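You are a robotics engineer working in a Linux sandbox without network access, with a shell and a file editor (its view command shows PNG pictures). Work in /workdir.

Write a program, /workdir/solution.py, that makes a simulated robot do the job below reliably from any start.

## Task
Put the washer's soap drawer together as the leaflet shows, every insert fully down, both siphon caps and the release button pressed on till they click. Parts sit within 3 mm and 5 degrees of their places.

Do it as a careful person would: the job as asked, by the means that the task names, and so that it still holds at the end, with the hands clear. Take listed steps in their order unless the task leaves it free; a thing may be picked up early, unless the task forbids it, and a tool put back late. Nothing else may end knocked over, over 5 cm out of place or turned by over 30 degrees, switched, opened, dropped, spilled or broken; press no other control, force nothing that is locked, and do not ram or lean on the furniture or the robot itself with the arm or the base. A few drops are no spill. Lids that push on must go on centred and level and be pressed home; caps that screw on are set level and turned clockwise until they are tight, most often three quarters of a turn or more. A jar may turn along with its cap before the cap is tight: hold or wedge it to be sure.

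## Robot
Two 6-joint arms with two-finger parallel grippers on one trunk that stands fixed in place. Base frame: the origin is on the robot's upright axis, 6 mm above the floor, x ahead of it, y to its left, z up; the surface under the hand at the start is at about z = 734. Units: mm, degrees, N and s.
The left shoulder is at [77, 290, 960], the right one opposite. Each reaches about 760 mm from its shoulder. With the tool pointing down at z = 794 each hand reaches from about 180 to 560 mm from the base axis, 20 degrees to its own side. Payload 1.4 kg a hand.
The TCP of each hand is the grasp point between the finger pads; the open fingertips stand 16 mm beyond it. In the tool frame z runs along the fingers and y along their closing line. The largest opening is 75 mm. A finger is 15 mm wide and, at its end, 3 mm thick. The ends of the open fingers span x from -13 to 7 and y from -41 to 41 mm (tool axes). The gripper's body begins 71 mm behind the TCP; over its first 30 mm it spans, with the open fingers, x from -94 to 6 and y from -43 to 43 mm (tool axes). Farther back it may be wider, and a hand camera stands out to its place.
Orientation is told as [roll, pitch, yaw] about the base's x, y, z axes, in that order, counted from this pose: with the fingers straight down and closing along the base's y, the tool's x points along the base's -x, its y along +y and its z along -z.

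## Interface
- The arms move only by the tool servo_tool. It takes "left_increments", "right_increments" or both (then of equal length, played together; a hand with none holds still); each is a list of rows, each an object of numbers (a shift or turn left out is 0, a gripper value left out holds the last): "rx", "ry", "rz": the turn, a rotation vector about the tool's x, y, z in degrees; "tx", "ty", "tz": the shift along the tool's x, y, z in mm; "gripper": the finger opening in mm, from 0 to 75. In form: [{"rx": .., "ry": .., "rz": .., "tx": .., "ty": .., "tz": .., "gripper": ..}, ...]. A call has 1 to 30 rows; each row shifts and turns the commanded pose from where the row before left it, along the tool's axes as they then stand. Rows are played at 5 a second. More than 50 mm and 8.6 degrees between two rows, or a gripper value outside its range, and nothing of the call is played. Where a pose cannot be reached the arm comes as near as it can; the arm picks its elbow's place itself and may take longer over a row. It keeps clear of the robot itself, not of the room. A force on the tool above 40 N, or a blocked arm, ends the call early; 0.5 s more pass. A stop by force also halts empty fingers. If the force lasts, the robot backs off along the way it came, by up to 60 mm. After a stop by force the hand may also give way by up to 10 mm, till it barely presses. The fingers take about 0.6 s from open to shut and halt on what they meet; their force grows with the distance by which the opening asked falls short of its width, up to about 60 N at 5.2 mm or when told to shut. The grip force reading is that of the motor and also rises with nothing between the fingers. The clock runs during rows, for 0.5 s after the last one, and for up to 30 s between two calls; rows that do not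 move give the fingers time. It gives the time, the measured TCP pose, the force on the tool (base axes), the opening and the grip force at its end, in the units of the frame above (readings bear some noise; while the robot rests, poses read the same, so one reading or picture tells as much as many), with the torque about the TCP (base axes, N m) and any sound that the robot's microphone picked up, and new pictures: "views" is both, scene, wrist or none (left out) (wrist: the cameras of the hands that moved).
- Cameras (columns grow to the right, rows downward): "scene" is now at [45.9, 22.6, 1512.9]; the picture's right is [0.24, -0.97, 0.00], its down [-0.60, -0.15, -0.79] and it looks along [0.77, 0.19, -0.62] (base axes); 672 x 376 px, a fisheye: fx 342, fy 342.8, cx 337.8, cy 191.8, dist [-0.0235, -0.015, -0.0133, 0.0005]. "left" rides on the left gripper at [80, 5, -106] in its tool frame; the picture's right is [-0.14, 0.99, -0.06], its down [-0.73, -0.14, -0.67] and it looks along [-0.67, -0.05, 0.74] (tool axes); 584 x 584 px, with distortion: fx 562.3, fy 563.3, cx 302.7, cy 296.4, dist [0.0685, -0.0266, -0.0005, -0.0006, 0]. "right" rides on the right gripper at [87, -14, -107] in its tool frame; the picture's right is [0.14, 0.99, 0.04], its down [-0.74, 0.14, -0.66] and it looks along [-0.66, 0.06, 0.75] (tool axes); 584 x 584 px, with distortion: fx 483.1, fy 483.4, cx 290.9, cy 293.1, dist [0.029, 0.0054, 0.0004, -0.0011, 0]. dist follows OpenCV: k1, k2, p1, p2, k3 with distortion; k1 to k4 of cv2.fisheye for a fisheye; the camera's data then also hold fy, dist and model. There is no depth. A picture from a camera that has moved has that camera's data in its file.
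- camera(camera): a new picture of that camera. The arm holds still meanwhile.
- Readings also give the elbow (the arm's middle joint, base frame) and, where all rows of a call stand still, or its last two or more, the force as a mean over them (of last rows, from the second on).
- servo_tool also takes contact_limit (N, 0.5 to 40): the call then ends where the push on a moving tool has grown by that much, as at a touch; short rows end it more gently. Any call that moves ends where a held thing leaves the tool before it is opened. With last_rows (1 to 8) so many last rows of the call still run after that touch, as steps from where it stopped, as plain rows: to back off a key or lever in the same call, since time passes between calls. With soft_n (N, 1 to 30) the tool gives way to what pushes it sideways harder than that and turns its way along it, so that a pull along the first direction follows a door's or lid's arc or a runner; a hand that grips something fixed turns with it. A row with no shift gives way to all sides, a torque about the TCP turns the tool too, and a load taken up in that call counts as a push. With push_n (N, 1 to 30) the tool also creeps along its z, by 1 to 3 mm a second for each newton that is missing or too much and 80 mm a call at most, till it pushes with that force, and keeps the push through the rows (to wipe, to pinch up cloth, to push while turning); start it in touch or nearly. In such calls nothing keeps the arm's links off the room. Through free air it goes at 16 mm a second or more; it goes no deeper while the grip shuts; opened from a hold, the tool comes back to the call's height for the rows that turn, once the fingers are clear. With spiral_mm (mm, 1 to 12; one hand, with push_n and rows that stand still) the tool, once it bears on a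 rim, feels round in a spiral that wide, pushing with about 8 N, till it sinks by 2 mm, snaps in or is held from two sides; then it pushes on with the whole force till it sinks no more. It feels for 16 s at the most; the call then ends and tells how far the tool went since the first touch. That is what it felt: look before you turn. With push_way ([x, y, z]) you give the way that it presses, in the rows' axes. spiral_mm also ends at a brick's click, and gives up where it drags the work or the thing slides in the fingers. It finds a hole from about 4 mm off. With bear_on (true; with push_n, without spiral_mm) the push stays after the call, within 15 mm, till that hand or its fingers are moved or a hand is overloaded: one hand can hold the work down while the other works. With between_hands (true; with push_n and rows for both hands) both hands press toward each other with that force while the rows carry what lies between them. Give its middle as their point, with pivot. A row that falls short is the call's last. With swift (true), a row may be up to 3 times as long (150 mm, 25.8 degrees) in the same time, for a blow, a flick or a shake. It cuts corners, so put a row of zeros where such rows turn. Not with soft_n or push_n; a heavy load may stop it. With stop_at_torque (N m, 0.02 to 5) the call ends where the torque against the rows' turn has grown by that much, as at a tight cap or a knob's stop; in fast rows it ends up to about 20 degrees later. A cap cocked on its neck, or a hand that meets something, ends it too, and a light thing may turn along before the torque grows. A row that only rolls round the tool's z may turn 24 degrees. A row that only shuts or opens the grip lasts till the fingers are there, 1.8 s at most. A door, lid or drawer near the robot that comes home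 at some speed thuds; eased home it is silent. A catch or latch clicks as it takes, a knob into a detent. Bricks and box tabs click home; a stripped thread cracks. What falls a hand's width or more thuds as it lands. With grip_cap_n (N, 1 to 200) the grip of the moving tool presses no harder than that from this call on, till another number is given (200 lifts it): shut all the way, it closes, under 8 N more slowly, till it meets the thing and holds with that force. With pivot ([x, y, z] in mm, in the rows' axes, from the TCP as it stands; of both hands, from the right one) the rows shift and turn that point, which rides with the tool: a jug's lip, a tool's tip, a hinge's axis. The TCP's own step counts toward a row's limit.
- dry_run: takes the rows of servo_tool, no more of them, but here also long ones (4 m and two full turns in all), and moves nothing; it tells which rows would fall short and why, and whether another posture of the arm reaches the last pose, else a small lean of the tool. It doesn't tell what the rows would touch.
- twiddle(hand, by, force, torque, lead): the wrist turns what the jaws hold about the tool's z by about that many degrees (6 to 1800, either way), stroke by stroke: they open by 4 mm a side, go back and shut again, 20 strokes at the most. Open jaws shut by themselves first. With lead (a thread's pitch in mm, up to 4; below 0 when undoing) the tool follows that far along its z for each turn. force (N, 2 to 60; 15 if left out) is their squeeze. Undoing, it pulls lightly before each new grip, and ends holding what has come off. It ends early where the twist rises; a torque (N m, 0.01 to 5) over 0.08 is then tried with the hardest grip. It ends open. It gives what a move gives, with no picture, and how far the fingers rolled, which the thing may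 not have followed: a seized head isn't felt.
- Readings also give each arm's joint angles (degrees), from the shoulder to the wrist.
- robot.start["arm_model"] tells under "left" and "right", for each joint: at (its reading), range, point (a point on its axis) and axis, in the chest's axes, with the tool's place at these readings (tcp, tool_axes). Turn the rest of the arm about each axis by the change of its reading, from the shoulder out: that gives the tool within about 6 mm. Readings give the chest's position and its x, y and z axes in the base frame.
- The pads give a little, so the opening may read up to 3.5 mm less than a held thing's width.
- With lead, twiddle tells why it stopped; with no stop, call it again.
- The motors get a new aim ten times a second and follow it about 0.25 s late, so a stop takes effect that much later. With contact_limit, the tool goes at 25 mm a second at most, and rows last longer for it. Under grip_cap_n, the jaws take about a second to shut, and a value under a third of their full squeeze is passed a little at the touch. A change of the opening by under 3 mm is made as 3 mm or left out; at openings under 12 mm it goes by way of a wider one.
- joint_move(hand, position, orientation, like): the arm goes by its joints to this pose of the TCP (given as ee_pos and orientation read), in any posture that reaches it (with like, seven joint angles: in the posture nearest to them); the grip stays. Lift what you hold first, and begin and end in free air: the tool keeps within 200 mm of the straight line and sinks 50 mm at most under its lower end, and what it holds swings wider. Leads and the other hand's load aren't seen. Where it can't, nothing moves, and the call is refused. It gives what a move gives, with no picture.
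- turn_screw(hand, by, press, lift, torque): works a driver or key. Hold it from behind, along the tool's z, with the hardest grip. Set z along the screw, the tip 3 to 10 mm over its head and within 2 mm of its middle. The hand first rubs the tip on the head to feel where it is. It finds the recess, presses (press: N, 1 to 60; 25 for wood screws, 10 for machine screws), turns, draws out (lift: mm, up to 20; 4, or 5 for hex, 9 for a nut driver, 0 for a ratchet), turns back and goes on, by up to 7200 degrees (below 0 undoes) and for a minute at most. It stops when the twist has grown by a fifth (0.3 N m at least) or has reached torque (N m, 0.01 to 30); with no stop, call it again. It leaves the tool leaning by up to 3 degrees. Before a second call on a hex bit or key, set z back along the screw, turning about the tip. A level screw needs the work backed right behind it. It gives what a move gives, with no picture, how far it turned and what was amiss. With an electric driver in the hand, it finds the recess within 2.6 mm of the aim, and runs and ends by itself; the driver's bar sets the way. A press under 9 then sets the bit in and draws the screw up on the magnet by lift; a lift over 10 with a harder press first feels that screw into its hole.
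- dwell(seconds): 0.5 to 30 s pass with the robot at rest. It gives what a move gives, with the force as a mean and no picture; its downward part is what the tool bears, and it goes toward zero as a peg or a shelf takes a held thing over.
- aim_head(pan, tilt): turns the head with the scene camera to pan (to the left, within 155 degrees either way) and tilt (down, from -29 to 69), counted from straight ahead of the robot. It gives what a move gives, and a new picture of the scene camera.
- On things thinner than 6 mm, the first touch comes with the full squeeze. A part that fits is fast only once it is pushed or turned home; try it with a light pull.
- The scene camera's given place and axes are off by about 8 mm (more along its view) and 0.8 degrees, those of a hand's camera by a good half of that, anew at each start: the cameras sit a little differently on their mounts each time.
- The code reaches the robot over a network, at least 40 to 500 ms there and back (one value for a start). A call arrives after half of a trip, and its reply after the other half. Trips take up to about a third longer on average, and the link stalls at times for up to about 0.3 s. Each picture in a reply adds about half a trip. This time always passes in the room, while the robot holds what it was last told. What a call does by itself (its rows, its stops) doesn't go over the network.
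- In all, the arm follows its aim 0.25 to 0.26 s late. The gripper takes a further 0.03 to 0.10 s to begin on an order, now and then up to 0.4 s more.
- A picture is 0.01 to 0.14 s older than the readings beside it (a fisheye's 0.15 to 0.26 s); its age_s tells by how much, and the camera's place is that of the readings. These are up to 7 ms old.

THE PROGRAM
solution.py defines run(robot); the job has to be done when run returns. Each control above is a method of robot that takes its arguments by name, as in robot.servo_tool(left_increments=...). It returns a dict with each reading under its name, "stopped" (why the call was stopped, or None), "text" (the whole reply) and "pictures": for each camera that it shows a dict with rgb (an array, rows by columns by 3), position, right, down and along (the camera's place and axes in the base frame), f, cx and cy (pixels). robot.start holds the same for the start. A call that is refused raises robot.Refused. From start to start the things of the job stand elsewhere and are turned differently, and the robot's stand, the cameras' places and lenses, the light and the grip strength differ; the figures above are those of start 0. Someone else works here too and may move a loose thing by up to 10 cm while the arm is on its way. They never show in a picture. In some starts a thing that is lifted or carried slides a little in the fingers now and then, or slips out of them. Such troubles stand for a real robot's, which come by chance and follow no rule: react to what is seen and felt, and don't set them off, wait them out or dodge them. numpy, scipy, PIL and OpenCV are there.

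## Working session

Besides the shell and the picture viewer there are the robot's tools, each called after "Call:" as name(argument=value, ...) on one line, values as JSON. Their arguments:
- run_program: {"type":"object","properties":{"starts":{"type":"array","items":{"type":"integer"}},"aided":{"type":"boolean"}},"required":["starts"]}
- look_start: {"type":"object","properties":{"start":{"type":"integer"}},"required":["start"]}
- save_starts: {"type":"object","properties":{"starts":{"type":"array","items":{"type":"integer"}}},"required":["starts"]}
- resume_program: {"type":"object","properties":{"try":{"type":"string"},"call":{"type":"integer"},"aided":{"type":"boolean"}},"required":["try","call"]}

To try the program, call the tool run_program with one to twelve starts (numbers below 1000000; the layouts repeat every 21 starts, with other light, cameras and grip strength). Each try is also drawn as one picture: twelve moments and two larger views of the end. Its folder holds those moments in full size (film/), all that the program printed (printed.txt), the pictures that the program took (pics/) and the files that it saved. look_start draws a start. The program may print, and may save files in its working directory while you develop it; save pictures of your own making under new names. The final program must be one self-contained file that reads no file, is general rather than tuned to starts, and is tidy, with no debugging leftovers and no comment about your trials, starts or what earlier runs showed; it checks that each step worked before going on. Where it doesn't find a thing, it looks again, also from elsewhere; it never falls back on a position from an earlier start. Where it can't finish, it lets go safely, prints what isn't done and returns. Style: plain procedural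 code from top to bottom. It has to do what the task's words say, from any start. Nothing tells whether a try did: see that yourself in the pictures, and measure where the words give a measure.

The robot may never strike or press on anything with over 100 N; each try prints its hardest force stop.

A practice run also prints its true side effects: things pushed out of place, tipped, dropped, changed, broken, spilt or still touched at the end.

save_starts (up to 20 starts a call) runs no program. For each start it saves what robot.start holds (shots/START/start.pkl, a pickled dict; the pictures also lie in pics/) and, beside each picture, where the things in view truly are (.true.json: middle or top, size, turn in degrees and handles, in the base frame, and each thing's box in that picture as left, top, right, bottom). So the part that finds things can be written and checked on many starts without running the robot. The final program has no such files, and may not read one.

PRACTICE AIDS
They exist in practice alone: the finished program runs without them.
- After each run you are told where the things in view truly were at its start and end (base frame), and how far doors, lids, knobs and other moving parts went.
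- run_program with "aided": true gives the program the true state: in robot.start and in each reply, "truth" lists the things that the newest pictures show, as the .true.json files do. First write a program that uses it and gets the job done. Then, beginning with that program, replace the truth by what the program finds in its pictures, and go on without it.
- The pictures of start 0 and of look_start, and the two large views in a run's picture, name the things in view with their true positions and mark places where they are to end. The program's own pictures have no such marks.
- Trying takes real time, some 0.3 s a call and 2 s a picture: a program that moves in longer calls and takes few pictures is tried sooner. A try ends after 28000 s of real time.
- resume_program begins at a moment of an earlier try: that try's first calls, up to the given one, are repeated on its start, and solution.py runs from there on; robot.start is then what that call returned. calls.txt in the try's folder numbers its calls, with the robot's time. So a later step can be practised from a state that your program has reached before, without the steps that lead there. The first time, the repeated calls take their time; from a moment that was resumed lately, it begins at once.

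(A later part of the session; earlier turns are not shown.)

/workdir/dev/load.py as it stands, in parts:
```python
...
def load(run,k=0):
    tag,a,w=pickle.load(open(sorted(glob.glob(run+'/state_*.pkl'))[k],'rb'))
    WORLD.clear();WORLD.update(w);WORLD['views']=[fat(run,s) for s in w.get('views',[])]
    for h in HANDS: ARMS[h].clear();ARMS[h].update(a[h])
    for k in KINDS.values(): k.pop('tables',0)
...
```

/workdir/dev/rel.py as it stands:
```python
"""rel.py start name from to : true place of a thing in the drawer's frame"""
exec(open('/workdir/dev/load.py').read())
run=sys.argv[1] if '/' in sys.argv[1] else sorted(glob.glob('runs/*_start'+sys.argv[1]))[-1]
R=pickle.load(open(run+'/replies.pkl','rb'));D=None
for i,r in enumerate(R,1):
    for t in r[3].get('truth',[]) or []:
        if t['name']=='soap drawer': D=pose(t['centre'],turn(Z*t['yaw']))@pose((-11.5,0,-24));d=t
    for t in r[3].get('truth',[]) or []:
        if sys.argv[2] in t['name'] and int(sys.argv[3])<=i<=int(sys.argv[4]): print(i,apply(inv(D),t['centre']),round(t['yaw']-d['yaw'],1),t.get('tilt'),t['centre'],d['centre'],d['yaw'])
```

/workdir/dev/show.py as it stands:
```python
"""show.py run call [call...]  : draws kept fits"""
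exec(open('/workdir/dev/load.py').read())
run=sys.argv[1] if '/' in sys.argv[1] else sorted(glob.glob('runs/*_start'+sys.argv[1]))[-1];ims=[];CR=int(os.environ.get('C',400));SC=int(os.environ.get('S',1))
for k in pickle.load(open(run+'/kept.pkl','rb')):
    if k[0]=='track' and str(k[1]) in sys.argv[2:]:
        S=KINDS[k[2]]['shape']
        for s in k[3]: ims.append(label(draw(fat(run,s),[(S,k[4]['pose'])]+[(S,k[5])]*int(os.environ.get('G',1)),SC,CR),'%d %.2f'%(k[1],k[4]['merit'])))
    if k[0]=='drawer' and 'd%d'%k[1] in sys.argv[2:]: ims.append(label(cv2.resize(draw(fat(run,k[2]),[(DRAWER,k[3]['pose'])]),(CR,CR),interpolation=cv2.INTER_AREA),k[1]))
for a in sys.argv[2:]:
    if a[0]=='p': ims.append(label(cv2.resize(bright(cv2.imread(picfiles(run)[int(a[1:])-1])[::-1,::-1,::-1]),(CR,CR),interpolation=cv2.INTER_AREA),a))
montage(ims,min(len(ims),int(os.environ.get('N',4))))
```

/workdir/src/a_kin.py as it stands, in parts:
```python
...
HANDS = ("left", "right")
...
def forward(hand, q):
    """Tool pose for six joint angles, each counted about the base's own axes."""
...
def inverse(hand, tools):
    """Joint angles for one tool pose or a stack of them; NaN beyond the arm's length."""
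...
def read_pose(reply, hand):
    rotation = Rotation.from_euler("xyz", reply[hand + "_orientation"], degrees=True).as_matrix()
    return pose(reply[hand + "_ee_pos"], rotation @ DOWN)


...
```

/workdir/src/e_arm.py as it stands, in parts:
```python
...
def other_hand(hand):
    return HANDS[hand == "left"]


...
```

```bash
cd /workdir && cat dev/joints.py; python dev/joints.py runs/027_start248 left 33 43; python dev/joints.py runs/027_start248 left 142 150;  python dev/joints.py runs/027_start239 right 217 226; python dev/joints.py runs/024_start210 left 33 41
```

```text
exec(open('/workdir/dev/load.py').read())
run=sys.argv[1] if '/' in sys.argv[1] else sorted(glob.glob('runs/*_start'+sys.argv[1]))[-1];h=sys.argv[2]
R=pickle.load(open(run+'/replies.pkl','rb'));last=None
f=lambda v,n=2:' '.join('%5.*f'%(n,x) for x in v)
for i,(n,aim,k,r) in enumerate(R,1):
    if h+'_ee_pos' not in r: continue
    q=inverse(h,read_pose(r,h))
    if int(sys.argv[3])<=i<=int(sys.argv[4]): print(i,'cmd',f(aim[h]-last),'| moved',f(q-last),'| F',f(r[h+'_ft_force'],1))
    last=q
34 cmd  0.54 -2.00 -1.79  0.89 -0.02 -2.07 | moved  0.33 -0.32 -1.10  0.34 -0.01 -1.65 | F  -0.3  -1.9  -1.4
35 cmd -0.04 -0.06 -0.34  1.12  0.96  1.05 | moved -0.08  0.16 -0.06  0.16  0.45  0.27 | F  -0.3  -0.4  -0.4
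36 cmd  0.09  4.12  2.91 -5.16 -1.10  0.06 | moved -0.01  2.23  2.95 -4.38 -0.35  0.00 | F   0.9   0.5   3.9
37 cmd -0.04 -0.06 -0.34 -1.21  0.94  0.03 | moved -0.03 -0.16  0.01  0.05  0.18 -0.04 | F  -2.3   0.2   2.4
38 cmd -0.04 -0.06 -0.34 -1.54  0.97  0.03 | moved -0.10 -0.03  0.00 -0.01  0.14  0.01 | F  -0.2   1.0   1.5
39 cmd -0.04 -0.06 -0.34 -1.92  1.20  0.03 | moved -0.03  0.01  0.01 -0.03  0.00  0.03 | F  -0.6   0.3   1.3
40 cmd -0.04 -0.06 -0.34 -2.32  1.57  0.03 | moved -0.06  0.02 -0.01 -1.99  0.80  0.06 | F   1.0  -0.2   0.0
41 cmd -0.04 -0.06 -0.34  0.01 -0.02  0.03 | moved -0.06  0.03 -0.06  0.04 -0.01 -0.04 | F  -0.7   0.1  -1.5
42 cmd  0.01 -0.09 -0.28 -0.03 -0.01  0.08 | moved  0.03  0.00 -0.01  0.01 -0.01 -0.03 | F   0.3  -0.3  -1.2
43 cmd -0.04 -0.06 -0.34  0.01 -0.02  0.03 | moved -0.03 -0.10  0.15 -0.05  0.01  0.03 | F  -0.4   0.1  -1.1
143 cmd -0.03  0.05 -0.41 -0.77  1.97  0.07 | moved -0.13 -0.04  0.07 -0.17  1.34  0.05 | F  -2.5   1.8   0.3
144 cmd  0.13  3.67  2.17 -4.81 -0.20 -0.16 | moved  0.05  2.28  1.22 -3.94 -0.06  0.08 | F   1.0  -0.6   2.5
145 cmd -0.03  0.05 -0.41  0.90  0.90 -0.74 | moved -0.04 -0.23 -0.44  0.82  0.14 -0.10 | F  -2.0   1.6   0.6
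146 cmd -0.03  0.05 -0.41  0.62  0.93  0.07 | moved -0.04 -0.09  0.12 -0.04  0.32 -0.04 | F  -1.8   1.5  -0.4
147 cmd -0.03  0.05 -0.41  0.95  0.01  0.07 | moved  0.02  0.06 -0.46  0.68 -0.09 -0.01 | F  -0.3   0.9   0.2
148 cmd -0.03  0.05 -0.41 -0.07  0.01  0.07 | moved  0.01 -0.07 -0.54  0.20  0.02 -0.00 | F  -2.3   1.0   0.5
149 cmd -0.04  0.12  0.13 -0.26 -0.01  0.08 | moved -0.11 -0.43 -0.27  0.25  0.59  0.09 | F  -0.6   0.9   0.9
150 cmd -0.03  0.05 -0.41 -0.07  0.01  0.07 | moved  0.02  0.00 -0.19  0.19 -0.01 -0.02 | F  -0.9   0.5   0.3
218 cmd -1.08  1.96 -2.14  1.75  0.04  1.19 | moved -0.45 -0.12 -0.26  0.55 -0.01  0.41 | F  -5.4  -5.5  -1.0
219 cmd -0.01 -0.10 -0.46  0.68 -1.88  0.18 | moved  0.20  0.06 -0.90  0.72 -1.32 -0.00 | F   0.5   1.1   0.3
220 cmd -0.79  3.40  4.66 -6.19  1.99  0.01 | moved -0.21  2.21  3.79 -5.33  1.44 -0.01 | F   0.2   0.4   0.7
221 cmd -0.01 -0.10 -0.46  0.82 -1.86  0.18 | moved  0.15 -0.09 -0.68  0.88 -1.09  0.04 | F  -4.1  -3.4  -1.0
222 cmd -0.01 -0.10 -0.46  0.55 -1.41  0.18 | moved  0.11 -0.11  0.05 -0.03 -0.60 -0.05 | F  -3.3  -3.7  -1.2
223 cmd -0.01 -0.10 -0.46  0.77 -1.20  0.18 | moved  0.02 -0.05 -1.39  1.29 -0.52 -0.04 | F  -4.3  -4.4  -0.5
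224 cmd -0.01 -0.10 -0.46  0.89  0.05  0.18 | moved -0.02  0.09 -0.79  0.90  0.08  0.03 | F  -1.5  -2.2  -0.9
225 cmd -0.01 -0.10 -0.46  0.07  0.05  0.18 | moved  0.07 -0.05 -2.43  0.89 -0.10 -0.01 | F   2.6   0.8   1.0
226 cmd -0.08 -0.05  1.97 -0.82  0.14  0.19 | moved -0.02  0.02  0.02  0.04  0.06 -0.01 | F  -1.2  -0.3   1.0
34 cmd -0.49  4.01  2.78 -5.51 -0.12 -1.87 | moved -0.18  2.68  1.85 -4.32  0.13 -1.02 | F   2.1  -0.8   3.6
35 cmd  0.02 -0.10 -0.22 -1.04 -1.26 -1.00 | moved  0.08 -0.09  0.01 -0.03 -0.17 -0.08 | F  -0.1   0.2   0.6
36 cmd  0.02 -0.10 -0.22 -1.30 -1.69 -1.16 | moved  0.08 -0.02  0.03  0.03 -0.14 -0.08 | F  -0.9   0.5   1.7
37 cmd  0.02 -0.10 -0.22 -1.66 -2.16 -1.32 | moved -0.02 -0.03  0.06 -0.02  0.01 -0.38 | F  -0.9   1.5   0.7
38 cmd  0.02 -0.10 -0.22 -2.02 -2.52  0.06 | moved  0.02  0.01 -0.01  0.00 -0.00  0.08 | F  -1.5   2.0   2.8
39 cmd  0.02 -0.10 -0.22  0.08  0.07  0.06 | moved -0.01 -0.00 -0.05 -0.42  0.19 -0.09 | F  -0.1  -0.7   1.6
40 cmd  0.03 -0.10 -0.17  0.50 -0.12  0.14 | moved -0.02  0.00  0.00  0.40  0.09  0.02 | F  -2.9   1.3   0.0
41 cmd  0.02 -0.10 -0.22  0.08  0.07  0.06 | moved  0.02  0.00 -0.03  0.03  0.00 -0.02 | F  -2.6   1.3   0.2
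```

```bash
cd /workdir && cat src/i_insert.py
```

```text
# ---------------------------------------------------------------------------
# Putting a held part into the drawer
# ---------------------------------------------------------------------------
def shows_drawer(view, point):
    """Whether a hand's view shows the drawer about where it should be. If so the view's pose is mended by it,
    most exactly about the given point."""
    hidden = np.any([view["range"] < 0] + [covered(view, *held) for held in shapes_in_hands()], 0)
    bare, expected = dict(view, range=view["range"] * ~hidden), WORLD["drawer"]
    shifts = shift_grid(9, 0.7, *view["pose"][:3, :2].T)
    scores = score_shifts(bare, STATION, expected, shifts, 4, 700)
    guess = shifted(expected, shifts[np.argmax(scores * (1 - 0.02 * norm(shifts, axis=1)))])
    fits = [fit_edges([bare], STATION, start, trust([1] * 3 + [0.2] * 3), (7, 5, 3, 2), shapes_besides(), expected, point)
            for start in (guess, expected)]
    fit = max(fits, key=lambda choice: choice["score"] - 0.01 * norm(difference(choice["pose"], expected, point)[:3]))
    if fit["score"] < 0.48:
        fit = max(fit, search_about(bare, STATION, expected, 16, 1.5), key=lambda choice: choice["score"])
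    play_in_blocks = trust([0.4, 0.2, 0.1, 0.05, 0.05, 0.1], expected[:3, :3])
    fit = fit_edges([bare], DRAWER, fit["pose"], play_in_blocks, (2, 1.5, 1.5), shapes_besides(), pivot=point)
    log("  drawer", view["camera"], fit["score"], fit["count"], difference(fit["pose"], expected, point))
    keep("drawer", view, fit)
    if fit["score"] < 0.42 or fit["count"] < 50:
        return False
    mend(view, expected, fit["pose"])
    return True


def find_drawer_again(robot, hand):
    """Find the board with the head, and with a free hand the drawer, which can slide between its blocks."""
    overview(robot)
    view = look_at(robot, hand, apply(WORLD["drawer"], 25 * Z), [-25 * SIDE[hand]], 330, 60)
    shifts = np.vstack([shift_grid(6, 2) - WORLD["board"][:3, 0] * slide for slide in range(0, 120, 8)])
    guess = shifted(WORLD["board"], shifts[score_shifts(view, DRAWER, WORLD["board"], shifts, 5, 400).argmax()])
    fit = search_about(view, DRAWER, guess, 24, 6)
    log("drawer again", fit["score"], difference(fit["pose"], WORLD["drawer"], WORLD["drawer"][:3, 3]))
    if fit["score"] < 0.42:
        raise Trouble("the drawer is no longer between its blocks")
    step = difference(fit["pose"], WORLD["drawer"], WORLD["drawer"][:3, 3]) * (1, 1, 0, 0, 0, 1)
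    move = nudged(np.eye(4), step, WORLD["drawer"][:3, 3])
    WORLD["drawer"] = move @ WORLD["drawer"]
    for part in WORLD["parts"]:
        if part.get("done"):
            part["pose"] = move @ part["pose"]


def watch(robot, holder, point):
    """Bring the free hand to where its camera sees a point of the other from the side. Tells whether it can."""
    watcher, balls = other_hand(holder), balls_at(holder, ARMS[holder]["q"])
    balls = np.vstack([balls + (0, 0, height, 0) for height in (-50, 0, 30)])
    azimuths = azimuth_of(tool_now(holder)[:3, 1]) + np.array([-15, 15, 165, 195])
    try:
        travel(robot, watcher, view_joints(watcher, point - 45 * Z, azimuths, 250, 50, 75, balls)[0], WIDE_OPEN, False)
    except Trouble:
        return False
    return True


def views_of(robot, cameras, point):
    """Those views of these hands that show the drawer."""
    return [view for view in [hand_view(robot, camera) for camera in cameras] if shows_drawer(view, point)]


def take_aim(robot, cameras, radius):
    """See how the part in the first of these hands stands to the drawer. Tells whether the drawer is there."""
    hand = cameras[0]
    part = ARMS[hand]["held"]
    check_hold(hand)
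    views = views_of(robot, cameras, apply(tool_now(hand) @ part["in_hand"], 5 * Z))
    if views and not see_in_hand(hand, views, radius):
        raise Trouble(f"the {part['kind']} is not to be seen in the hand")
    return bool(views)


def misplacement(hand, seat):
    """Shift and turn of the held part from its seat, along the drawer's axes."""
    miss = difference(tool_now(hand) @ ARMS[hand]["held"]["in_hand"], seat, seat[:3, 3])
    return (miss.reshape(2, 3) @ WORLD["drawer"][:3, :3]).ravel()


def tool_for(hand, seat, offset):
    """The tool pose at which the held part is so far shifted and turned from its seat."""
    step = (np.reshape(offset, (2, 3)) @ WORLD["drawer"][:3, :3].T).ravel()
    return nudged(seat, step, seat[:3, 3]) @ inv(ARMS[hand]["held"]["in_hand"])


def line_up(robot, hand, step, seat):
    """Bring the held part just over the mouth of its seat. Gives the hands that see it; none if the drawer is gone."""
    part = ARMS[hand]["held"]
    entry = np.r_[step["landing"], step["mouth"] - step["seat"][2], step["tilt"]]
    come_over(robot, hand, tool_for(hand, seat, entry), OVER_DRAWER - step["mouth"])
    cameras = [hand] + [other_hand(hand)] * watch(robot, hand, apply(tool_now(hand) @ part["in_hand"], 10 * Z))
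    for radius in (7, 3):
        if not take_aim(robot, cameras, radius):
            return []
        goal, miss = tool_for(hand, seat, entry), misplacement(hand, seat) - entry
        if norm(miss[:3] - 8 * Z) > 7 or norm(miss[3:5]) > 2 or radius > 3:
            arc = point_slopes(hand, PINCH)[:3, 1]
            go_straight(robot, hand, shifted(goal, 8 * arc / arc[2]), 7)
        settle(robot, hand, goal, part["in_hand"][:3, 3], radius / 4, lowered=True)
        log("lined up", wrist_change(hand, goal, part["in_hand"][:3, 3], True)[1], misplacement(hand, seat) - entry)
    return cameras


def lean_on(robot, hand, bearing, force):
    """Let the shoulder bear down by so many degrees beyond its friction, while the held part exerts a force."""
    arm = ARMS[hand]
    aim = arm["q"] + lead_for(hand, SHOULDER) + lead_for_force(hand, arm["held"]["in_hand"][:3, 3], force) + bearing * SHOULDER
    aim[1] -= lead_for_force(hand, arm["held"]["in_hand"][:3, 3], force * Z)[1]
    play(robot, hand, list(np.linspace(arm["aim"], aim, int(np.abs(aim - arm["aim"])[3:].max()) + 2)[1:]) + [aim])


def land(robot, hand, step, seat):
    """Lower the part by the shoulder till it bears on something. Gives that bearing, or None if the part has sunk in."""
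    depth, bearing, now = step["mouth"] - step["seat"][2], 1.1, misplacement(hand, seat)
    for _ in range(9):
        before = now
        lean_on(robot, hand, bearing, -2 * Z * (now[2] < depth + 2.5))
        now = misplacement(hand, seat)
        log("  land", bearing, now - (0, 0, depth, 0, 0, 0), ARMS[hand]["force"])
        if now[2] < depth - step["sunk"]:
            return None
        if before[2] - now[2] < 1:
            if ARMS[hand]["force"][2] > 2.5 or bearing > 1.7:
                break
            bearing += 0.35
    return bearing


def feel_in(robot, cameras, step, seat):
    """Land the part on the mouth of its seat. While it sits on the rim, see where it is, and push it the way
    it has to go, harder till it slides. Tells whether it has sunk into its seat."""
    hand, depth, guides = cameras[0], step["mouth"] - step["seat"][2], list(step["guides"])
    for looks_left in range(3 + len(guides), -1, -1):
        bearing = land(robot, hand, step, seat)
        if bearing is None or not looks_left or not take_aim(robot, cameras, 3):
            break
        start = misplacement(hand, seat)
        entered = start[2] < depth and not step["snaps"]
        way = (guides[0] if entered else step["landing"]) - start[:2]
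        guides = guides[1:] or guides if entered else guides
        log("  on rim", start - (0, 0, depth, 0, 0, 0))
        if norm(way) > 7 + norm(step["landing"]) * 1.3 or abs(start[5]) > 2.5 and not step["snaps"]:
            break
        for force in (2.5, 3.7, 4.9) if entered else (1.3, 1.9, 2.6, 3.4, 4.3):
            lean_on(robot, hand, bearing, WORLD["drawer"][:3, :2] @ unit(way) * force - 2 * Z)
            now = misplacement(hand, seat)
            log("  feel", force, now - (0, 0, depth, 0, 0, 0), ARMS[hand]["force"])
            if start[2] - now[2] > 2.5 or (now - start)[:2] @ unit(way) > norm(way) + 0.5 + force / 2:
                break
    return bearing is None and norm(misplacement(hand, seat)[:2]) < 4.5


def has_snapped():
    return bool(WORLD["sounds"]) and WORLD["sounds"][-1] != "pop"


def push_home(robot, hand, step, home, point):
    """Push a point of the tool down till the tool is home, harder while it does not move. Tells whether it got there.
    The push on the overhanging tab leans towards the drawer, which would tip up otherwise."""
    arm, force, height = ARMS[hand], 0.0, apply(tool_now(hand) - home, point)[2]
    way = -Z - 0.25 * WORLD["drawer"][:3, 0] * (step["kind"] == "button")
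    for _ in range(30):
        before = height
        q = joints_for(hand, shifted(home, max(height - np.clip(height, 3, 10), -4) * Z))
        if q is None:
            break
        aim = q + lead_for(hand, q - arm["q"], slow=True) + lead_for_force(hand, point, force * way)
        play(robot, hand, list(np.linspace(arm["aim"], aim, 4)[1:]) + [aim])
        height = apply(tool_now(hand) - home, point)[2]
        log("  push", force, (difference(tool_now(hand), home, apply(home, point)).reshape(2, 3) @ WORLD["drawer"][:3, :3]).ravel(), arm["force"], arm["gap"])
        if before - height < 1.5 or height < 0.5:
            force += 4
        if has_snapped() or height < -13 or force > (33 if step["snaps"] else 16 if height > 0.5 else 8):
            break
    relax(robot, hand)
    log("relaxed", apply(tool_now(hand) - home, point))
    return apply(tool_now(hand) - home, point)[2] < 4.5 or has_snapped()


def press_on(robot, hand, step, seat):
    """Press a part that was let go loose on its seat with the lowest corner of the shut fingertips."""
    top, rotation = apply(seat, KINDS[step["kind"]]["shape"]["size"] * Z), tool_now(hand)[:3, :3]
    corner = np.array([np.clip(-60 * rotation[2, 0], -5, 5), 0, FINGERTIP])
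    home = within_reach(hand, pose(top, rotation) @ pose(-corner))
    relax(robot, hand, 0)
    views_of(robot, [hand], top)
    go_straight(robot, hand, shifted(home, 8 * Z), 7)
    settle(robot, hand, home, corner)
    push_home(robot, hand, step, home, corner)
    rise(robot, hand, 50, 7)


def is_seated(robot, cameras, part, step, seat):
    """Look whether a part that was pushed home and let go sits fully down."""
    views = views_of(robot, cameras, seat[:3, 3] + 30 * Z)
    fit = track(part, views, seat, trust([0.3, 0.3, 3, 0.4, 0.4, 0.3]), np.outer(np.arange(-2, 50, 0.7), Z)) if views else None
    log("RESULT", step["name"], fit and fit["merit"], fit and difference(fit["pose"], seat, fit["pivot"]), WORLD["sounds"])
    if step["snaps"]:
        return has_snapped()
    if fit and fit["merit"] > 0.3:
        part["pose"] = fit["pose"]
    elif not inspect(robot, part):
        raise lose(part)
    miss = difference(part["pose"], seat, apply(seat, KINDS[part["kind"]]["shape"]["middle"]))
    return norm(miss[:3]) < 2.7 and angle_between(part["pose"][:3, 2], Z) < 4


def insert(robot, hand, step, target):
    """Put the held part in its seat and let go of it."""
    part, in_drawer = ARMS[hand]["held"], inv(WORLD["drawer"]) @ target
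    for _ in range(5):
        seat = WORLD["drawer"] @ in_drawer
        cameras = line_up(robot, hand, step, seat)
        WORLD["sounds"].clear()
        if not cameras:
            find_drawer_again(robot, other_hand(hand))
        elif (feel_in(robot, cameras, step, seat)
              and push_home(robot, hand, step, seat @ inv(part["in_hand"]), part["in_hand"][:3, 3])):
            let_go(robot, hand, 8)
            for _ in range(2):
                if step["snaps"] and not has_snapped():
                    press_on(robot, hand, step, seat)
            if not is_seated(robot, cameras, part, step, seat):
                raise Trouble(f"the {step['name']} is not fully down")
            part.update(pose=seat, done=True)
            return
        else:
            lift(robot, hand, OVER_DRAWER - step["seat"][2] - misplacement(hand, seat)[2])
    raise Trouble(f"the {step['name']} does not go in")
```

```bash
cd /workdir && cat > dev/q.py <<'EOF'
exec(open('/workdir/dev/load.py').read())
run=sys.argv[1];h=sys.argv[2]
R=pickle.load(open(run+'/replies.pkl','rb'))
for i,(n,aim,k,r) in enumerate(R,1):
    if int(sys.argv[3])<=i<=int(sys.argv[4]) and h+'_ee_pos' in r:
        print(i,n,'q',inverse(h,read_pose(r,h)),'pos',np.array(r[h+'_ee_pos']),'cmd',forward(h,aim[h])[:3,3],'gap',r[h+'_finger_gap'],'t',r['time_s'],'other',np.array(r[other_hand(h)+'_ee_pos']) if other_hand(h)+'_ee_pos' in r else None, r['text'].split('\n')[0][:100])
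EOF
python dev/q.py runs/027_start239 right 216 229; python dev/q.py runs/027_start248 left 141 165
```

```text
216 servo_tool q [ 43.6  54.1  55.6  41.2 -15.8 -33. ] pos [487.5  77.  860.5] cmd [491.6  71.4 846.5] gap 29.0 t 449.8 other [269.  450.7 979.9] time_s: 449.8
218 servo_tool q [ 43.2  54.   55.4  41.7 -15.8 -32.6] pos [489.9  72.7 862.3] cmd [493.8  67.3 851.6] gap 29.0 t 451.6 other [269.  450.7 979.9] time_s: 451.6
219 servo_tool q [ 43.4  54.   54.5  42.4 -17.1 -32.6] pos [491.7  71.9 866.4] cmd [493.   67.8 865.6] gap 29.0 t 452.6 other [269.  450.7 979.9] time_s: 452.6
220 servo_tool q [ 43.2  56.3  58.3  37.1 -15.7 -32.6] pos [490.1  73.3 830.4] cmd [490.2  67.6 815.1] gap 29.0 t 455.0 other [269.  450.7 979.9] time_s: 455.0
221 servo_tool q [ 43.3  56.2  57.6  38.  -16.7 -32.6] pos [491.1  71.9 834.3] cmd [493.   68.3 833.5] gap 29.0 t 456.0 other [269.  450.7 979.9] time_s: 456.0
222 servo_tool q [ 43.4  56.   57.6  37.9 -17.3 -32.6] pos [491.6  71.5 835.4] cmd [493.9  68.6 837.7] gap 29.0 t 456.9 other [269.  450.7 979.9] time_s: 456.9
223 servo_tool q [ 43.5  56.   56.2  39.2 -17.9 -32.6] pos [493.5  71.5 842.3] cmd [493.4  68.1 838.4] gap 29.0 t 457.9 other [269.  450.7 979.9] time_s: 457.9
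224 servo_tool q [ 43.4  56.1  55.5  40.1 -17.8 -32.6] pos [493.4  71.4 844.7] cmd [492.6  70.5 844.6] gap 29.0 t 458.9 other [269.  450.7 979.9] time_s: 458.9
225 servo_tool q [ 43.5  56.   53.   41.  -17.9 -32.6] pos [498.5  76.8 858.1] cmd [494.9  72.6 848.2] gap 19.1 t 459.9 other [269.  450.7 979.9] time_s: 459.9
226 servo_tool q [ 43.5  56.1  53.   41.1 -17.8 -32.6] pos [498.3  76.6 857.7] cmd [494.9  72.6 848.2] gap 0.0 t 461.2 other [269.  450.7 979.9] time_s: 461.2
227 servo_tool q [ 43.4  55.8  50.8  41.9 -17.7 -32.5] pos [503.7  80.8 872.3] cmd [499.7  77.8 861.2] gap 29.0 t 462.6 other [269.  450.7 979.9] time_s: 462.6
228 servo_tool q [ 43.3  58.3  34.1  55.4 -17.8 -32.4] pos [507.6  83.  926. ] cmd [504.   81.  915.1] gap 29.0 t 465.0 other [269.  450.7 979.9] time_s: 465.0
229 servo_tool q [38.3 53.8 52.8 52.6  9.  22.4] pos [472.2  37.4 863.7] cmd [477.1  34.5 877.3] gap 74.6 t 467.9 other [269.  450.7 979.9] time_s: 467.9
141 servo_tool q [-26.2  60.8  57.1  49.    0.8 -73.7] pos [561.8 102.9 790.8] cmd [562.  106.  782.2] gap 42.0 t 331.6 other [ 269.7 -451.   983.7] time_s: 331.6
143 servo_tool q [-26.3  60.8  57.2  48.8   2.1 -73.6] pos [563.2 105.1 792. ] cmd [568.4 105.6 794.6] gap 42.0 t 333.4 other [ 269.7 -451.   983.7] time_s: 333.4
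144 servo_tool q [-26.3  63.   58.4  44.9   2.1 -73.6] pos [565.5 104.3 768.2] cmd [559.9 107.5 751.6] gap 42.0 t 335.5 other [ 269.7 -451.   983.7] time_s: 335.5
145 servo_tool q [-26.3  62.8  58.   45.7   2.2 -73.7] pos [565.4 104.4 772. ] cmd [565.4 107.1 770. ] gap 42.0 t 336.7 other [ 269.7 -451.   983.7] time_s: 336.7
146 servo_tool q [-26.3  62.7  58.1  45.6   2.5 -73.7] pos [565.5 105.  772.5] cmd [565.8 106.8 773.9] gap 42.0 t 337.8 other [ 269.7 -451.   983.7] time_s: 337.8
147 servo_tool q [-26.3  62.8  57.6  46.3   2.4 -73.7] pos [565.  105.2 773.6] cmd [563.7 105.6 773.4] gap 42.0 t 339.0 other [ 269.7 -451.   983.7] time_s: 339.0
148 servo_tool q [-26.3  62.7  57.1  46.5   2.5 -73.7] pos [567.1 104.3 776.8] cmd [566.9 104.  775.3] gap 31.9 t 340.1 other [ 269.7 -451.   983.7] time_s: 340.1
149 servo_tool q [-26.4  62.3  56.8  46.8   3.1 -73.6] pos [568.9 104.1 782.4] cmd [566.9 104.  775.3] gap 0.0 t 341.7 other [ 269.7 -450.9  983.7] time_s: 341.7
150 servo_tool q [-26.4  62.3  56.6  47.    3.1 -73.6] pos [569.2 104.2 783.2] cmd [570.8 102.9 784.1] gap 42.2 t 342.9 other [ 269.7 -450.9  983.7] time_s: 342.9
151 servo_tool q [-26.4  59.3  51.2  55.4   3.1 -73.7] pos [569.5 104.5 831.7] cmd [574.5 101.3 852. ] gap 42.2 t 345.4 other [ 269.7 -450.9  983.7] time_s: 345.4
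152 servo_tool q [-22.1  50.4  61.5  54.3  -2.5  -7.3] pos [511.6 114.7 848.6] cmd [514.8 113.9 859.9] gap 75.0 t 349.1 other [ 269.7 -450.9  983.7] time_s: 349.1
154 servo_tool q [-20.6  61.   54.9  49.4 -14.4 -82.1] pos [579.3 105.9 796.2] cmd [579.1 107.7 787.1] gap 42.0 t 358.1 other [ 269.7 -450.9  983.7] time_s: 358.1
156 servo_tool q [-20.6  61.   54.6  48.9 -13.5 -80.6] pos [582.  107.2 797.2] cmd [587.1 107.9 800.2] gap 42.0 t 359.9 other [ 269.7 -450.9  983.7] time_s: 359.9
157 servo_tool q [-20.4  62.8  57.4  44.2 -14.6 -80.4] pos [580.7 106.2 770.1] cmd [578.  108.5 754. ] gap 42.0 t 362.0 other [ 269.7 -450.9  983.7] time_s: 362.0
158 servo_tool q [-20.4  62.6  57.6  44.2 -14.4 -80.5] pos [580.6 106.6 771.4] cmd [588.3 107.4 774. ] gap 42.0 t 363.2 other [ 269.7 -450.9  983.7] time_s: 363.2
159 servo_tool q [-20.5  62.7  57.4  44.3 -14.3 -80.4] pos [580.8 106.1 771.6] cmd [588.6 108.  775.4] gap 42.0 t 364.4 other [ 269.7 -450.9  983.7] time_s: 364.4
160 servo_tool q [-20.6  62.6  57.6  44.2 -14.1 -80.5] pos [580.8 106.1 771.6] cmd [590.6 107.9 776.1] gap 42.0 t 365.5 other [ 269.7 -450.9  983.7] time_s: 365.5
161 servo_tool q [-20.7  62.6  57.2  44.2 -12.8 -80.4] pos [583.8 108.5 773.8] cmd [590.5 108.7 776.1] gap 42.0 t 366.7 other [ 269.7 -450.9  983.7] time_s: 366.7
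162 servo_tool q [-20.7  62.7  56.5  44.2 -12.8 -80.4] pos [586.9 107.2 776.7] cmd [586.4 107.6 776.7] gap 31.9 t 368.0 other [ 269.7 -450.9  983.7] time_s: 368.0
163 servo_tool q [-20.6  61.7  56.2  43.6 -12.4 -80.5] pos [594.1 105.8 788. ] cmd [586.4 107.6 776.7] gap 0.0 t 369.6 other [ 269.7 -450.9  983.7] time_s: 369.6
164 servo_tool q [-20.7  61.5  56.4  43.8 -12.4 -80.6] pos [592.8 106.  788.6] cmd [596.6 105.  791. ] gap 41.6 t 370.9 other [ 269.7 -450.9  983.7] time_s: 370.9
165 servo_tool q [-20.7  59.   49.8  52.7 -12.3 -80.6] pos [594.5 105.8 838.7] cmd [598.7 103.9 860.6] gap 41.6 t 373.5 other [ 269.7 -450.9  983.7] time_s: 373.5
```

```bash
cd /workdir && C=500 N=3 python dev/show.py runs/027_start248 p15 p34 p36 && cp /tmp/m.png /tmp/m1.png && C=500 N=3 python dev/show.py runs/027_start239 p44 p45 p46 && python -c "
import cv2,numpy as np
cv2.imwrite('/tmp/m.png',np.vstack([cv2.imread('/tmp/m1.png'),cv2.imread('/tmp/m.png')]))"; python dev/rel.py runs/027_start248 cap 141 166 | awk 'NR%1==0' | cut -c1-100 | grep -v "\[-5[0-9]\. " | head -30; python dev/rel.py runs/027_start239 divider 216 230 | cut -c1-100
```

```text
141 [-180.6   76.     8. ] 258.0 89 [566.0, 108.0, 751.0] [507.0, -90.0, 767.0] -85.0
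141 [-58.2  29.2  22. ] 187.0 0 [530.0, -18.0, 765.0] [507.0, -90.0, 767.0] -85.0
142 [-180.6   76.     8. ] 258.0 89 [566.0, 108.0, 751.0] [507.0, -90.0, 767.0] -85.0
142 [-58.2  29.2  22. ] 187.0 0 [530.0, -18.0, 765.0] [507.0, -90.0, 767.0] -85.0
143 [-180.6   76.     8. ] 258.0 89 [566.0, 108.0, 751.0] [507.0, -90.0, 767.0] -85.0
143 [-58.2  29.2  22. ] 187.0 0 [530.0, -18.0, 765.0] [507.0, -90.0, 767.0] -85.0
144 [-180.6   76.     8. ] 258.0 89 [566.0, 108.0, 751.0] [507.0, -90.0, 767.0] -85.0
144 [-58.2  29.2  22. ] 187.0 0 [530.0, -18.0, 765.0] [507.0, -90.0, 767.0] -85.0
145 [-180.6   76.     8. ] 258.0 89 [566.0, 108.0, 751.0] [507.0, -90.0, 767.0] -85.0
145 [-58.2  29.2  22. ] 187.0 0 [530.0, -18.0, 765.0] [507.0, -90.0, 767.0] -85.0
146 [-180.6   76.     8. ] 258.0 89 [566.0, 108.0, 751.0] [507.0, -90.0, 767.0] -85.0
146 [-58.2  29.2  22. ] 187.0 0 [530.0, -18.0, 765.0] [507.0, -90.0, 767.0] -85.0
147 [-180.6   76.     8. ] 258.0 89 [566.0, 108.0, 751.0] [507.0, -90.0, 767.0] -85.0
147 [-58.2  29.2  22. ] 187.0 0 [530.0, -18.0, 765.0] [507.0, -90.0, 767.0] -85.0
148 [-180.6   76.     8. ] 258.0 89 [566.0, 108.0, 751.0] [507.0, -90.0, 767.0] -85.0
148 [-58.2  29.2  22. ] 187.0 0 [530.0, -18.0, 765.0] [507.0, -90.0, 767.0] -85.0
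149 [-175.3   90.6    8. ] 73.0 89 [581.0, 104.0, 751.0] [507.0, -90.0, 767.0] -85.0
149 [-58.2  29.2  22. ] 187.0 0 [530.0, -18.0, 765.0] [507.0, -90.0, 767.0] -85.0
150 [-175.3   90.6    8. ] 73.0 89 [581.0, 104.0, 751.0] [507.0, -90.0, 767.0] -85.0
150 [-58.2  29.2  22. ] 187.0 0 [530.0, -18.0, 765.0] [507.0, -90.0, 767.0] -85.0
151 [-175.3   90.6    8. ] 73.0 89 [581.0, 104.0, 751.0] [507.0, -90.0, 767.0] -85.0
151 [-58.2  29.2  22. ] 187.0 0 [530.0, -18.0, 765.0] [507.0, -90.0, 767.0] -85.0
152 [-175.3   90.6    8. ] 73.0 89 [581.0, 104.0, 751.0] [507.0, -90.0, 767.0] -85.0
152 [-58.2  29.2  22. ] 187.0 0 [530.0, -18.0, 765.0] [507.0, -90.0, 767.0] -85.0
153 [-175.3   90.6    8. ] 73.0 89 [581.0, 104.0, 751.0] [507.0, -90.0, 767.0] -85.0
153 [-58.2  29.2  22. ] 187.0 0 [530.0, -18.0, 765.0] [507.0, -90.0, 767.0] -85.0
154 [-175.3   90.6    8. ] 73.0 89 [581.0, 104.0, 751.0] [507.0, -90.0, 767.0] -85.0
154 [-58.2  29.2  22. ] 187.0 0 [530.0, -18.0, 765.0] [507.0, -90.0, 767.0] -85.0
155 [-175.3   90.6    8. ] 73.0 89 [581.0, 104.0, 751.0] [507.0, -90.0, 767.0] -85.0
155 [-58.2  29.2  22. ] 187.0 0 [530.0, -18.0, 765.0] [507.0, -90.0, 767.0] -85.0
216 [-235.6  -41.    31. ] 12.0 0 [500.0, 60.0, 787.0] [515.0, -190.0, 780.0] -96.0
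217 [-235.6  -41.    31. ] 12.0 0 [500.0, 60.0, 787.0] [515.0, -190.0, 780.0] -96.0
218 [-235.6  -41.    31. ] 12.0 0 [500.0, 60.0, 787.0] [515.0, -190.0, 780.0] -96.0
219 [-235.6  -41.    31. ] 12.0 0 [500.0, 60.0, 787.0] [515.0, -190.0, 780.0] -96.0
220 [-235.6  -41.    31. ] 12.0 0 [500.0, 60.0, 787.0] [515.0, -190.0, 780.0] -96.0
221 [-235.6  -41.    31. ] 12.0 0 [500.0, 60.0, 787.0] [515.0, -190.0, 780.0] -96.0
222 [-235.6  -41.    31. ] 12.0 0 [500.0, 60.0, 787.0] [515.0, -190.0, 780.0] -96.0
223 [-235.6  -41.    31. ] 12.0 0 [500.0, 60.0, 787.0] [515.0, -190.0, 780.0] -96.0
224 [-235.6  -41.    31. ] 12.0 0 [500.0, 60.0, 787.0] [515.0, -190.0, 780.0] -96.0
225 [-235.6  -41.    31. ] 12.0 0 [500.0, 60.0, 787.0] [515.0, -190.0, 780.0] -96.0
226 [-235.6  -41.    31. ] 12.0 0 [500.0, 60.0, 787.0] [515.0, -190.0, 780.0] -96.0
227 [-235.6  -41.    31. ] 12.0 0 [500.0, 60.0, 787.0] [515.0, -190.0, 780.0] -96.0
228 [-235.6  -41.    31. ] 12.0 0 [500.0, 60.0, 787.0] [515.0, -190.0, 780.0] -96.0
229 [-235.6  -41.    31. ] 12.0 0 [500.0, 60.0, 787.0] [515.0, -190.0, 780.0] -96.0
230 [-235.6  -41.    31. ] 12.0 0 [500.0, 60.0, 787.0] [515.0, -190.0, 780.0] -96.0
```

View /tmp/m.png

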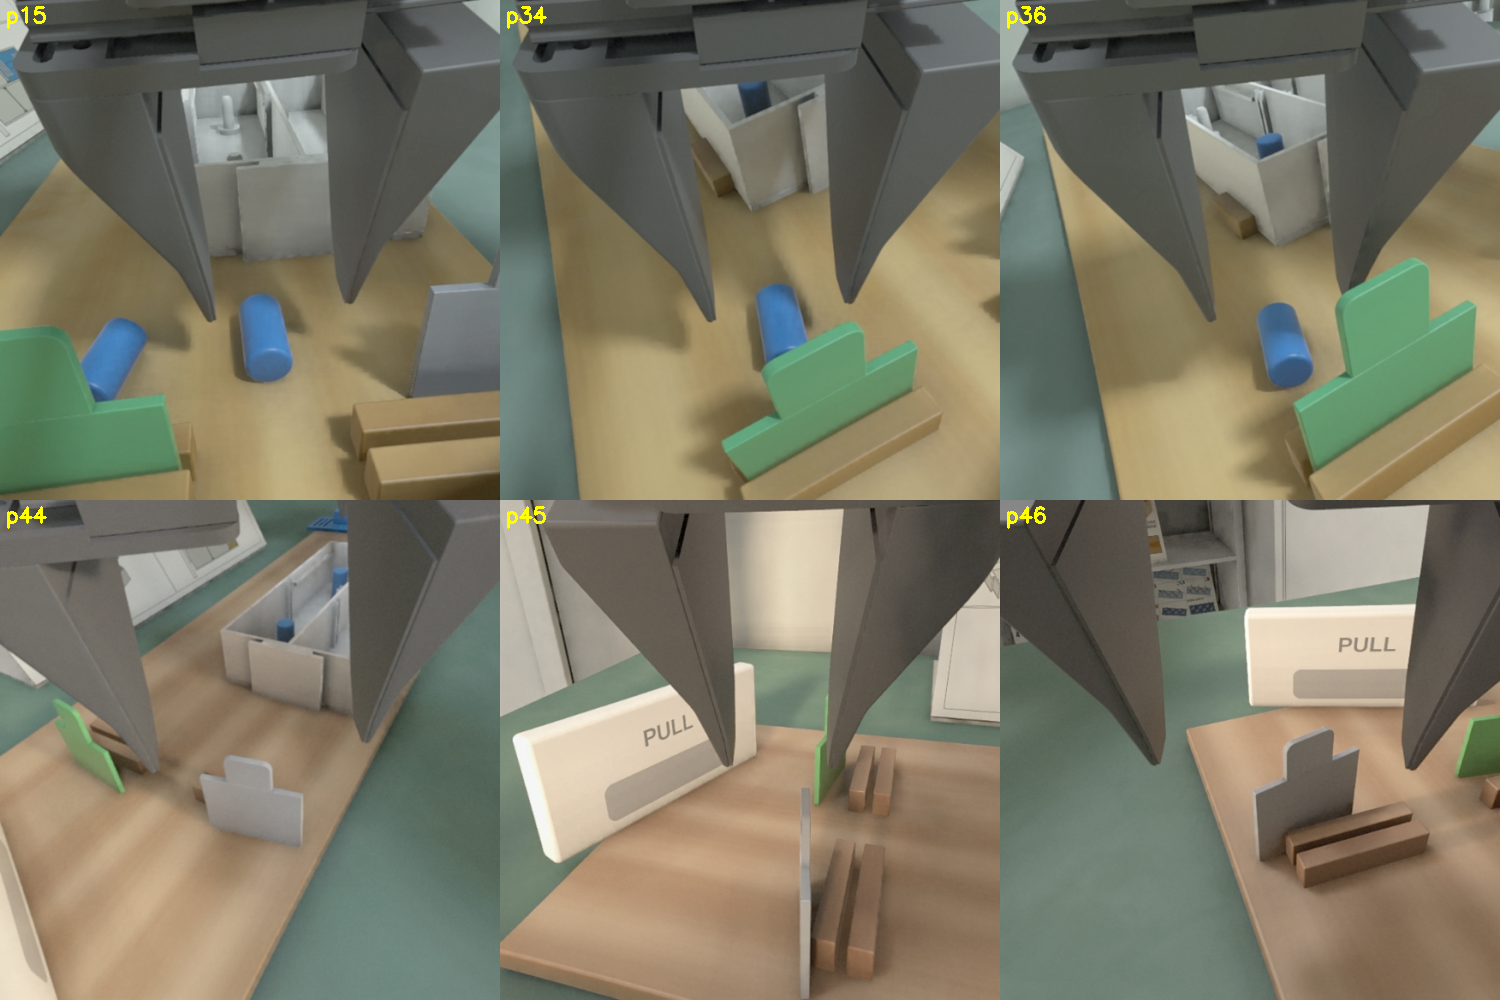

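```bash
cd /workdir && cat > dev/drift.py <<'EOF'
exec(open('/workdir/dev/load.py').read())
D=[]
runs=sorted(glob.glob('runs/02[2-9]*')+glob.glob('runs/019*')+glob.glob('runs/03*'))
for ri,run in enumerate(runs):
    try: R=pickle.load(open(run+'/replies.pkl','rb'))
    except Exception: continue
    for hi,h in enumerate(HANDS):
        last=None;la=None
        for i,(n,aim,k,r) in enumerate(R,1):
            if h+'_ee_pos' not in r: continue
            q=inverse(h,read_pose(r,h))
            if last is not None and la is not None and n=='servo_tool' and aim[h] is not None and np.abs(aim[h]-la).max()>1e-6 and np.abs(aim[h]-last).max()<4:
                D.append(np.r_[ri,hi,i,q,aim[h]-last,q-last,la-last])
            last=q;la=aim.get(h)
D=np.array(D);pickle.dump((runs,D),open('/tmp/drift.pkl','wb'))
print(len(D))
for j in range(3):
    c,m=D[:,9+j],D[:,15+j]
    print('joint',j)
    for lo in np.arange(-2.6,2.6,0.2):
        s=(c>=lo)&(c<lo+0.2)
        if s.sum()>8: print('  %.1f n %4d  P(-) %.2f P(+) %.2f mean %.2f  big %.3f'%(lo+0.1,s.sum(),(m[s]<-0.35).mean(),(m[s]>0.35).mean(),m[s].mean(),(np.abs(m[s])>1).mean()))
EOF
python dev/drift.py
```

```text
6924
joint 0
  -1.1 n   17  P(-) 0.53 P(+) 0.00 mean -0.40  big 0.000
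  -0.9 n   37  P(-) 0.46 P(+) 0.00 mean -0.39  big 0.000
  -0.7 n   75  P(-) 0.23 P(+) 0.00 mean -0.25  big 0.000
  -0.5 n  169  P(-) 0.03 P(+) 0.00 mean -0.14  big 0.000
  -0.3 n  137  P(-) 0.00 P(+) 0.00 mean -0.04  big 0.000
  -0.1 n 2638  P(-) 0.00 P(+) 0.00 mean 0.00  big 0.000
  0.1 n 3266  P(-) 0.00 P(+) 0.00 mean 0.01  big 0.000
  0.3 n  351  P(-) 0.00 P(+) 0.00 mean 0.04  big 0.000
  0.5 n  102  P(-) 0.00 P(+) 0.01 mean 0.11  big 0.000
  0.7 n   43  P(-) 0.00 P(+) 0.16 mean 0.21  big 0.000
  0.9 n   26  P(-) 0.00 P(+) 0.73 mean 0.49  big 0.000
  1.1 n   26  P(-) 0.00 P(+) 0.92 mean 0.70  big 0.038
  1.3 n   16  P(-) 0.00 P(+) 0.94 mean 0.85  big 0.250
  1.5 n   11  P(-) 0.00 P(+) 1.00 mean 1.09  big 0.727
joint 1
  -2.5 n   19  P(-) 0.68 P(+) 0.00 mean -0.73  big 0.211
  -2.3 n   30  P(-) 0.63 P(+) 0.00 mean -0.55  big 0.167
  -2.1 n   62  P(-) 0.56 P(+) 0.00 mean -0.52  big 0.129
  -1.9 n   56  P(-) 0.54 P(+) 0.00 mean -0.46  big 0.036
  -1.7 n   43  P(-) 0.26 P(+) 0.00 mean -0.31  big 0.070
  -1.5 n   17  P(-) 0.18 P(+) 0.00 mean -0.49  big 0.176
  -1.1 n   17  P(-) 0.06 P(+) 0.00 mean -0.16  big 0.059
  -0.9 n   14  P(-) 0.00 P(+) 0.00 mean -0.08  big 0.000
  -0.7 n   16  P(-) 0.06 P(+) 0.00 mean -0.14  big 0.062
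  -0.5 n   58  P(-) 0.16 P(+) 0.00 mean -0.14  big 0.034
  -0.3 n  566  P(-) 0.03 P(+) 0.00 mean -0.05  big 0.002
  -0.1 n 1990  P(-) 0.02 P(+) 0.00 mean -0.03  big 0.000
  0.1 n 1078  P(-) 0.01 P(+) 0.00 mean -0.03  big 0.001
  0.3 n  218  P(-) 0.00 P(+) 0.00 mean -0.02  big 0.000
  0.5 n   22  P(-) 0.09 P(+) 0.05 mean -0.05  big 0.000
  0.7 n   10  P(-) 0.10 P(+) 0.10 mean -0.06  big 0.000
  0.9 n   25  P(-) 0.04 P(+) 0.40 mean 0.30  big 0.040
  1.1 n   24  P(-) 0.00 P(+) 0.17 mean 0.19  big 0.042
  1.3 n   65  P(-) 0.00 P(+) 0.14 mean 0.15  big 0.031
  1.5 n  109  P(-) 0.00 P(+) 0.22 mean 0.22  big 0.055
  1.7 n  247  P(-) 0.00 P(+) 0.36 mean 0.29  big 0.020
  1.9 n  431  P(-) 0.00 P(+) 0.40 mean 0.33  big 0.032
  2.1 n  582  P(-) 0.00 P(+) 0.54 mean 0.44  big 0.076
  2.3 n  431  P(-) 0.00 P(+) 0.52 mean 0.43  big 0.097
  2.5 n  221  P(-) 0.01 P(+) 0.45 mean 0.47  big 0.204
joint 2
  -2.5 n   31  P(-) 0.90 P(+) 0.00 mean -1.40  big 0.742
  -2.3 n   46  P(-) 0.98 P(+) 0.00 mean -1.47  big 0.913
  -2.1 n   35  P(-) 0.97 P(+) 0.00 mean -1.20  big 0.657
  -1.9 n   40  P(-) 0.93 P(+) 0.00 mean -0.99  big 0.550
  -1.7 n   31  P(-) 0.90 P(+) 0.00 mean -0.62  big 0.065
  -1.5 n   34  P(-) 0.68 P(+) 0.00 mean -0.60  big 0.176
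  -1.3 n   21  P(-) 0.71 P(+) 0.00 mean -0.53  big 0.190
  -1.1 n   25  P(-) 0.28 P(+) 0.00 mean -0.17  big 0.040
  -0.9 n   37  P(-) 0.22 P(+) 0.00 mean -0.12  big 0.000
  -0.7 n  362  P(-) 0.05 P(+) 0.00 mean -0.05  big 0.008
  -0.5 n  867  P(-) 0.05 P(+) 0.02 mean -0.04  big 0.006
  -0.3 n 1717  P(-) 0.04 P(+) 0.01 mean -0.04  big 0.003
  -0.1 n 1368  P(-) 0.03 P(+) 0.01 mean -0.03  big 0.002
  0.1 n  701  P(-) 0.05 P(+) 0.02 mean -0.04  big 0.006
  0.3 n  344  P(-) 0.04 P(+) 0.03 mean -0.03  big 0.009
  0.5 n  157  P(-) 0.05 P(+) 0.05 mean 0.00  big 0.000
  0.7 n  122  P(-) 0.07 P(+) 0.16 mean 0.06  big 0.016
  0.9 n   98  P(-) 0.01 P(+) 0.27 mean 0.20  big 0.041
  1.1 n  119  P(-) 0.01 P(+) 0.43 mean 0.35  big 0.084
  1.3 n  122  P(-) 0.00 P(+) 0.68 mean 0.62  big 0.221
  1.5 n  114  P(-) 0.00 P(+) 0.63 mean 0.62  big 0.289
  1.7 n   95  P(-) 0.00 P(+) 0.64 mean 0.70  big 0.316
  1.9 n   86  P(-) 0.00 P(+) 0.66 mean 0.81  big 0.419
  2.1 n   72  P(-) 0.01 P(+) 0.61 mean 0.81  big 0.444
  2.3 n   51  P(-) 0.00 P(+) 0.71 mean 1.00  big 0.510
  2.5 n   45  P(-) 0.00 P(+) 0.58 mean 0.87  big 0.378
```

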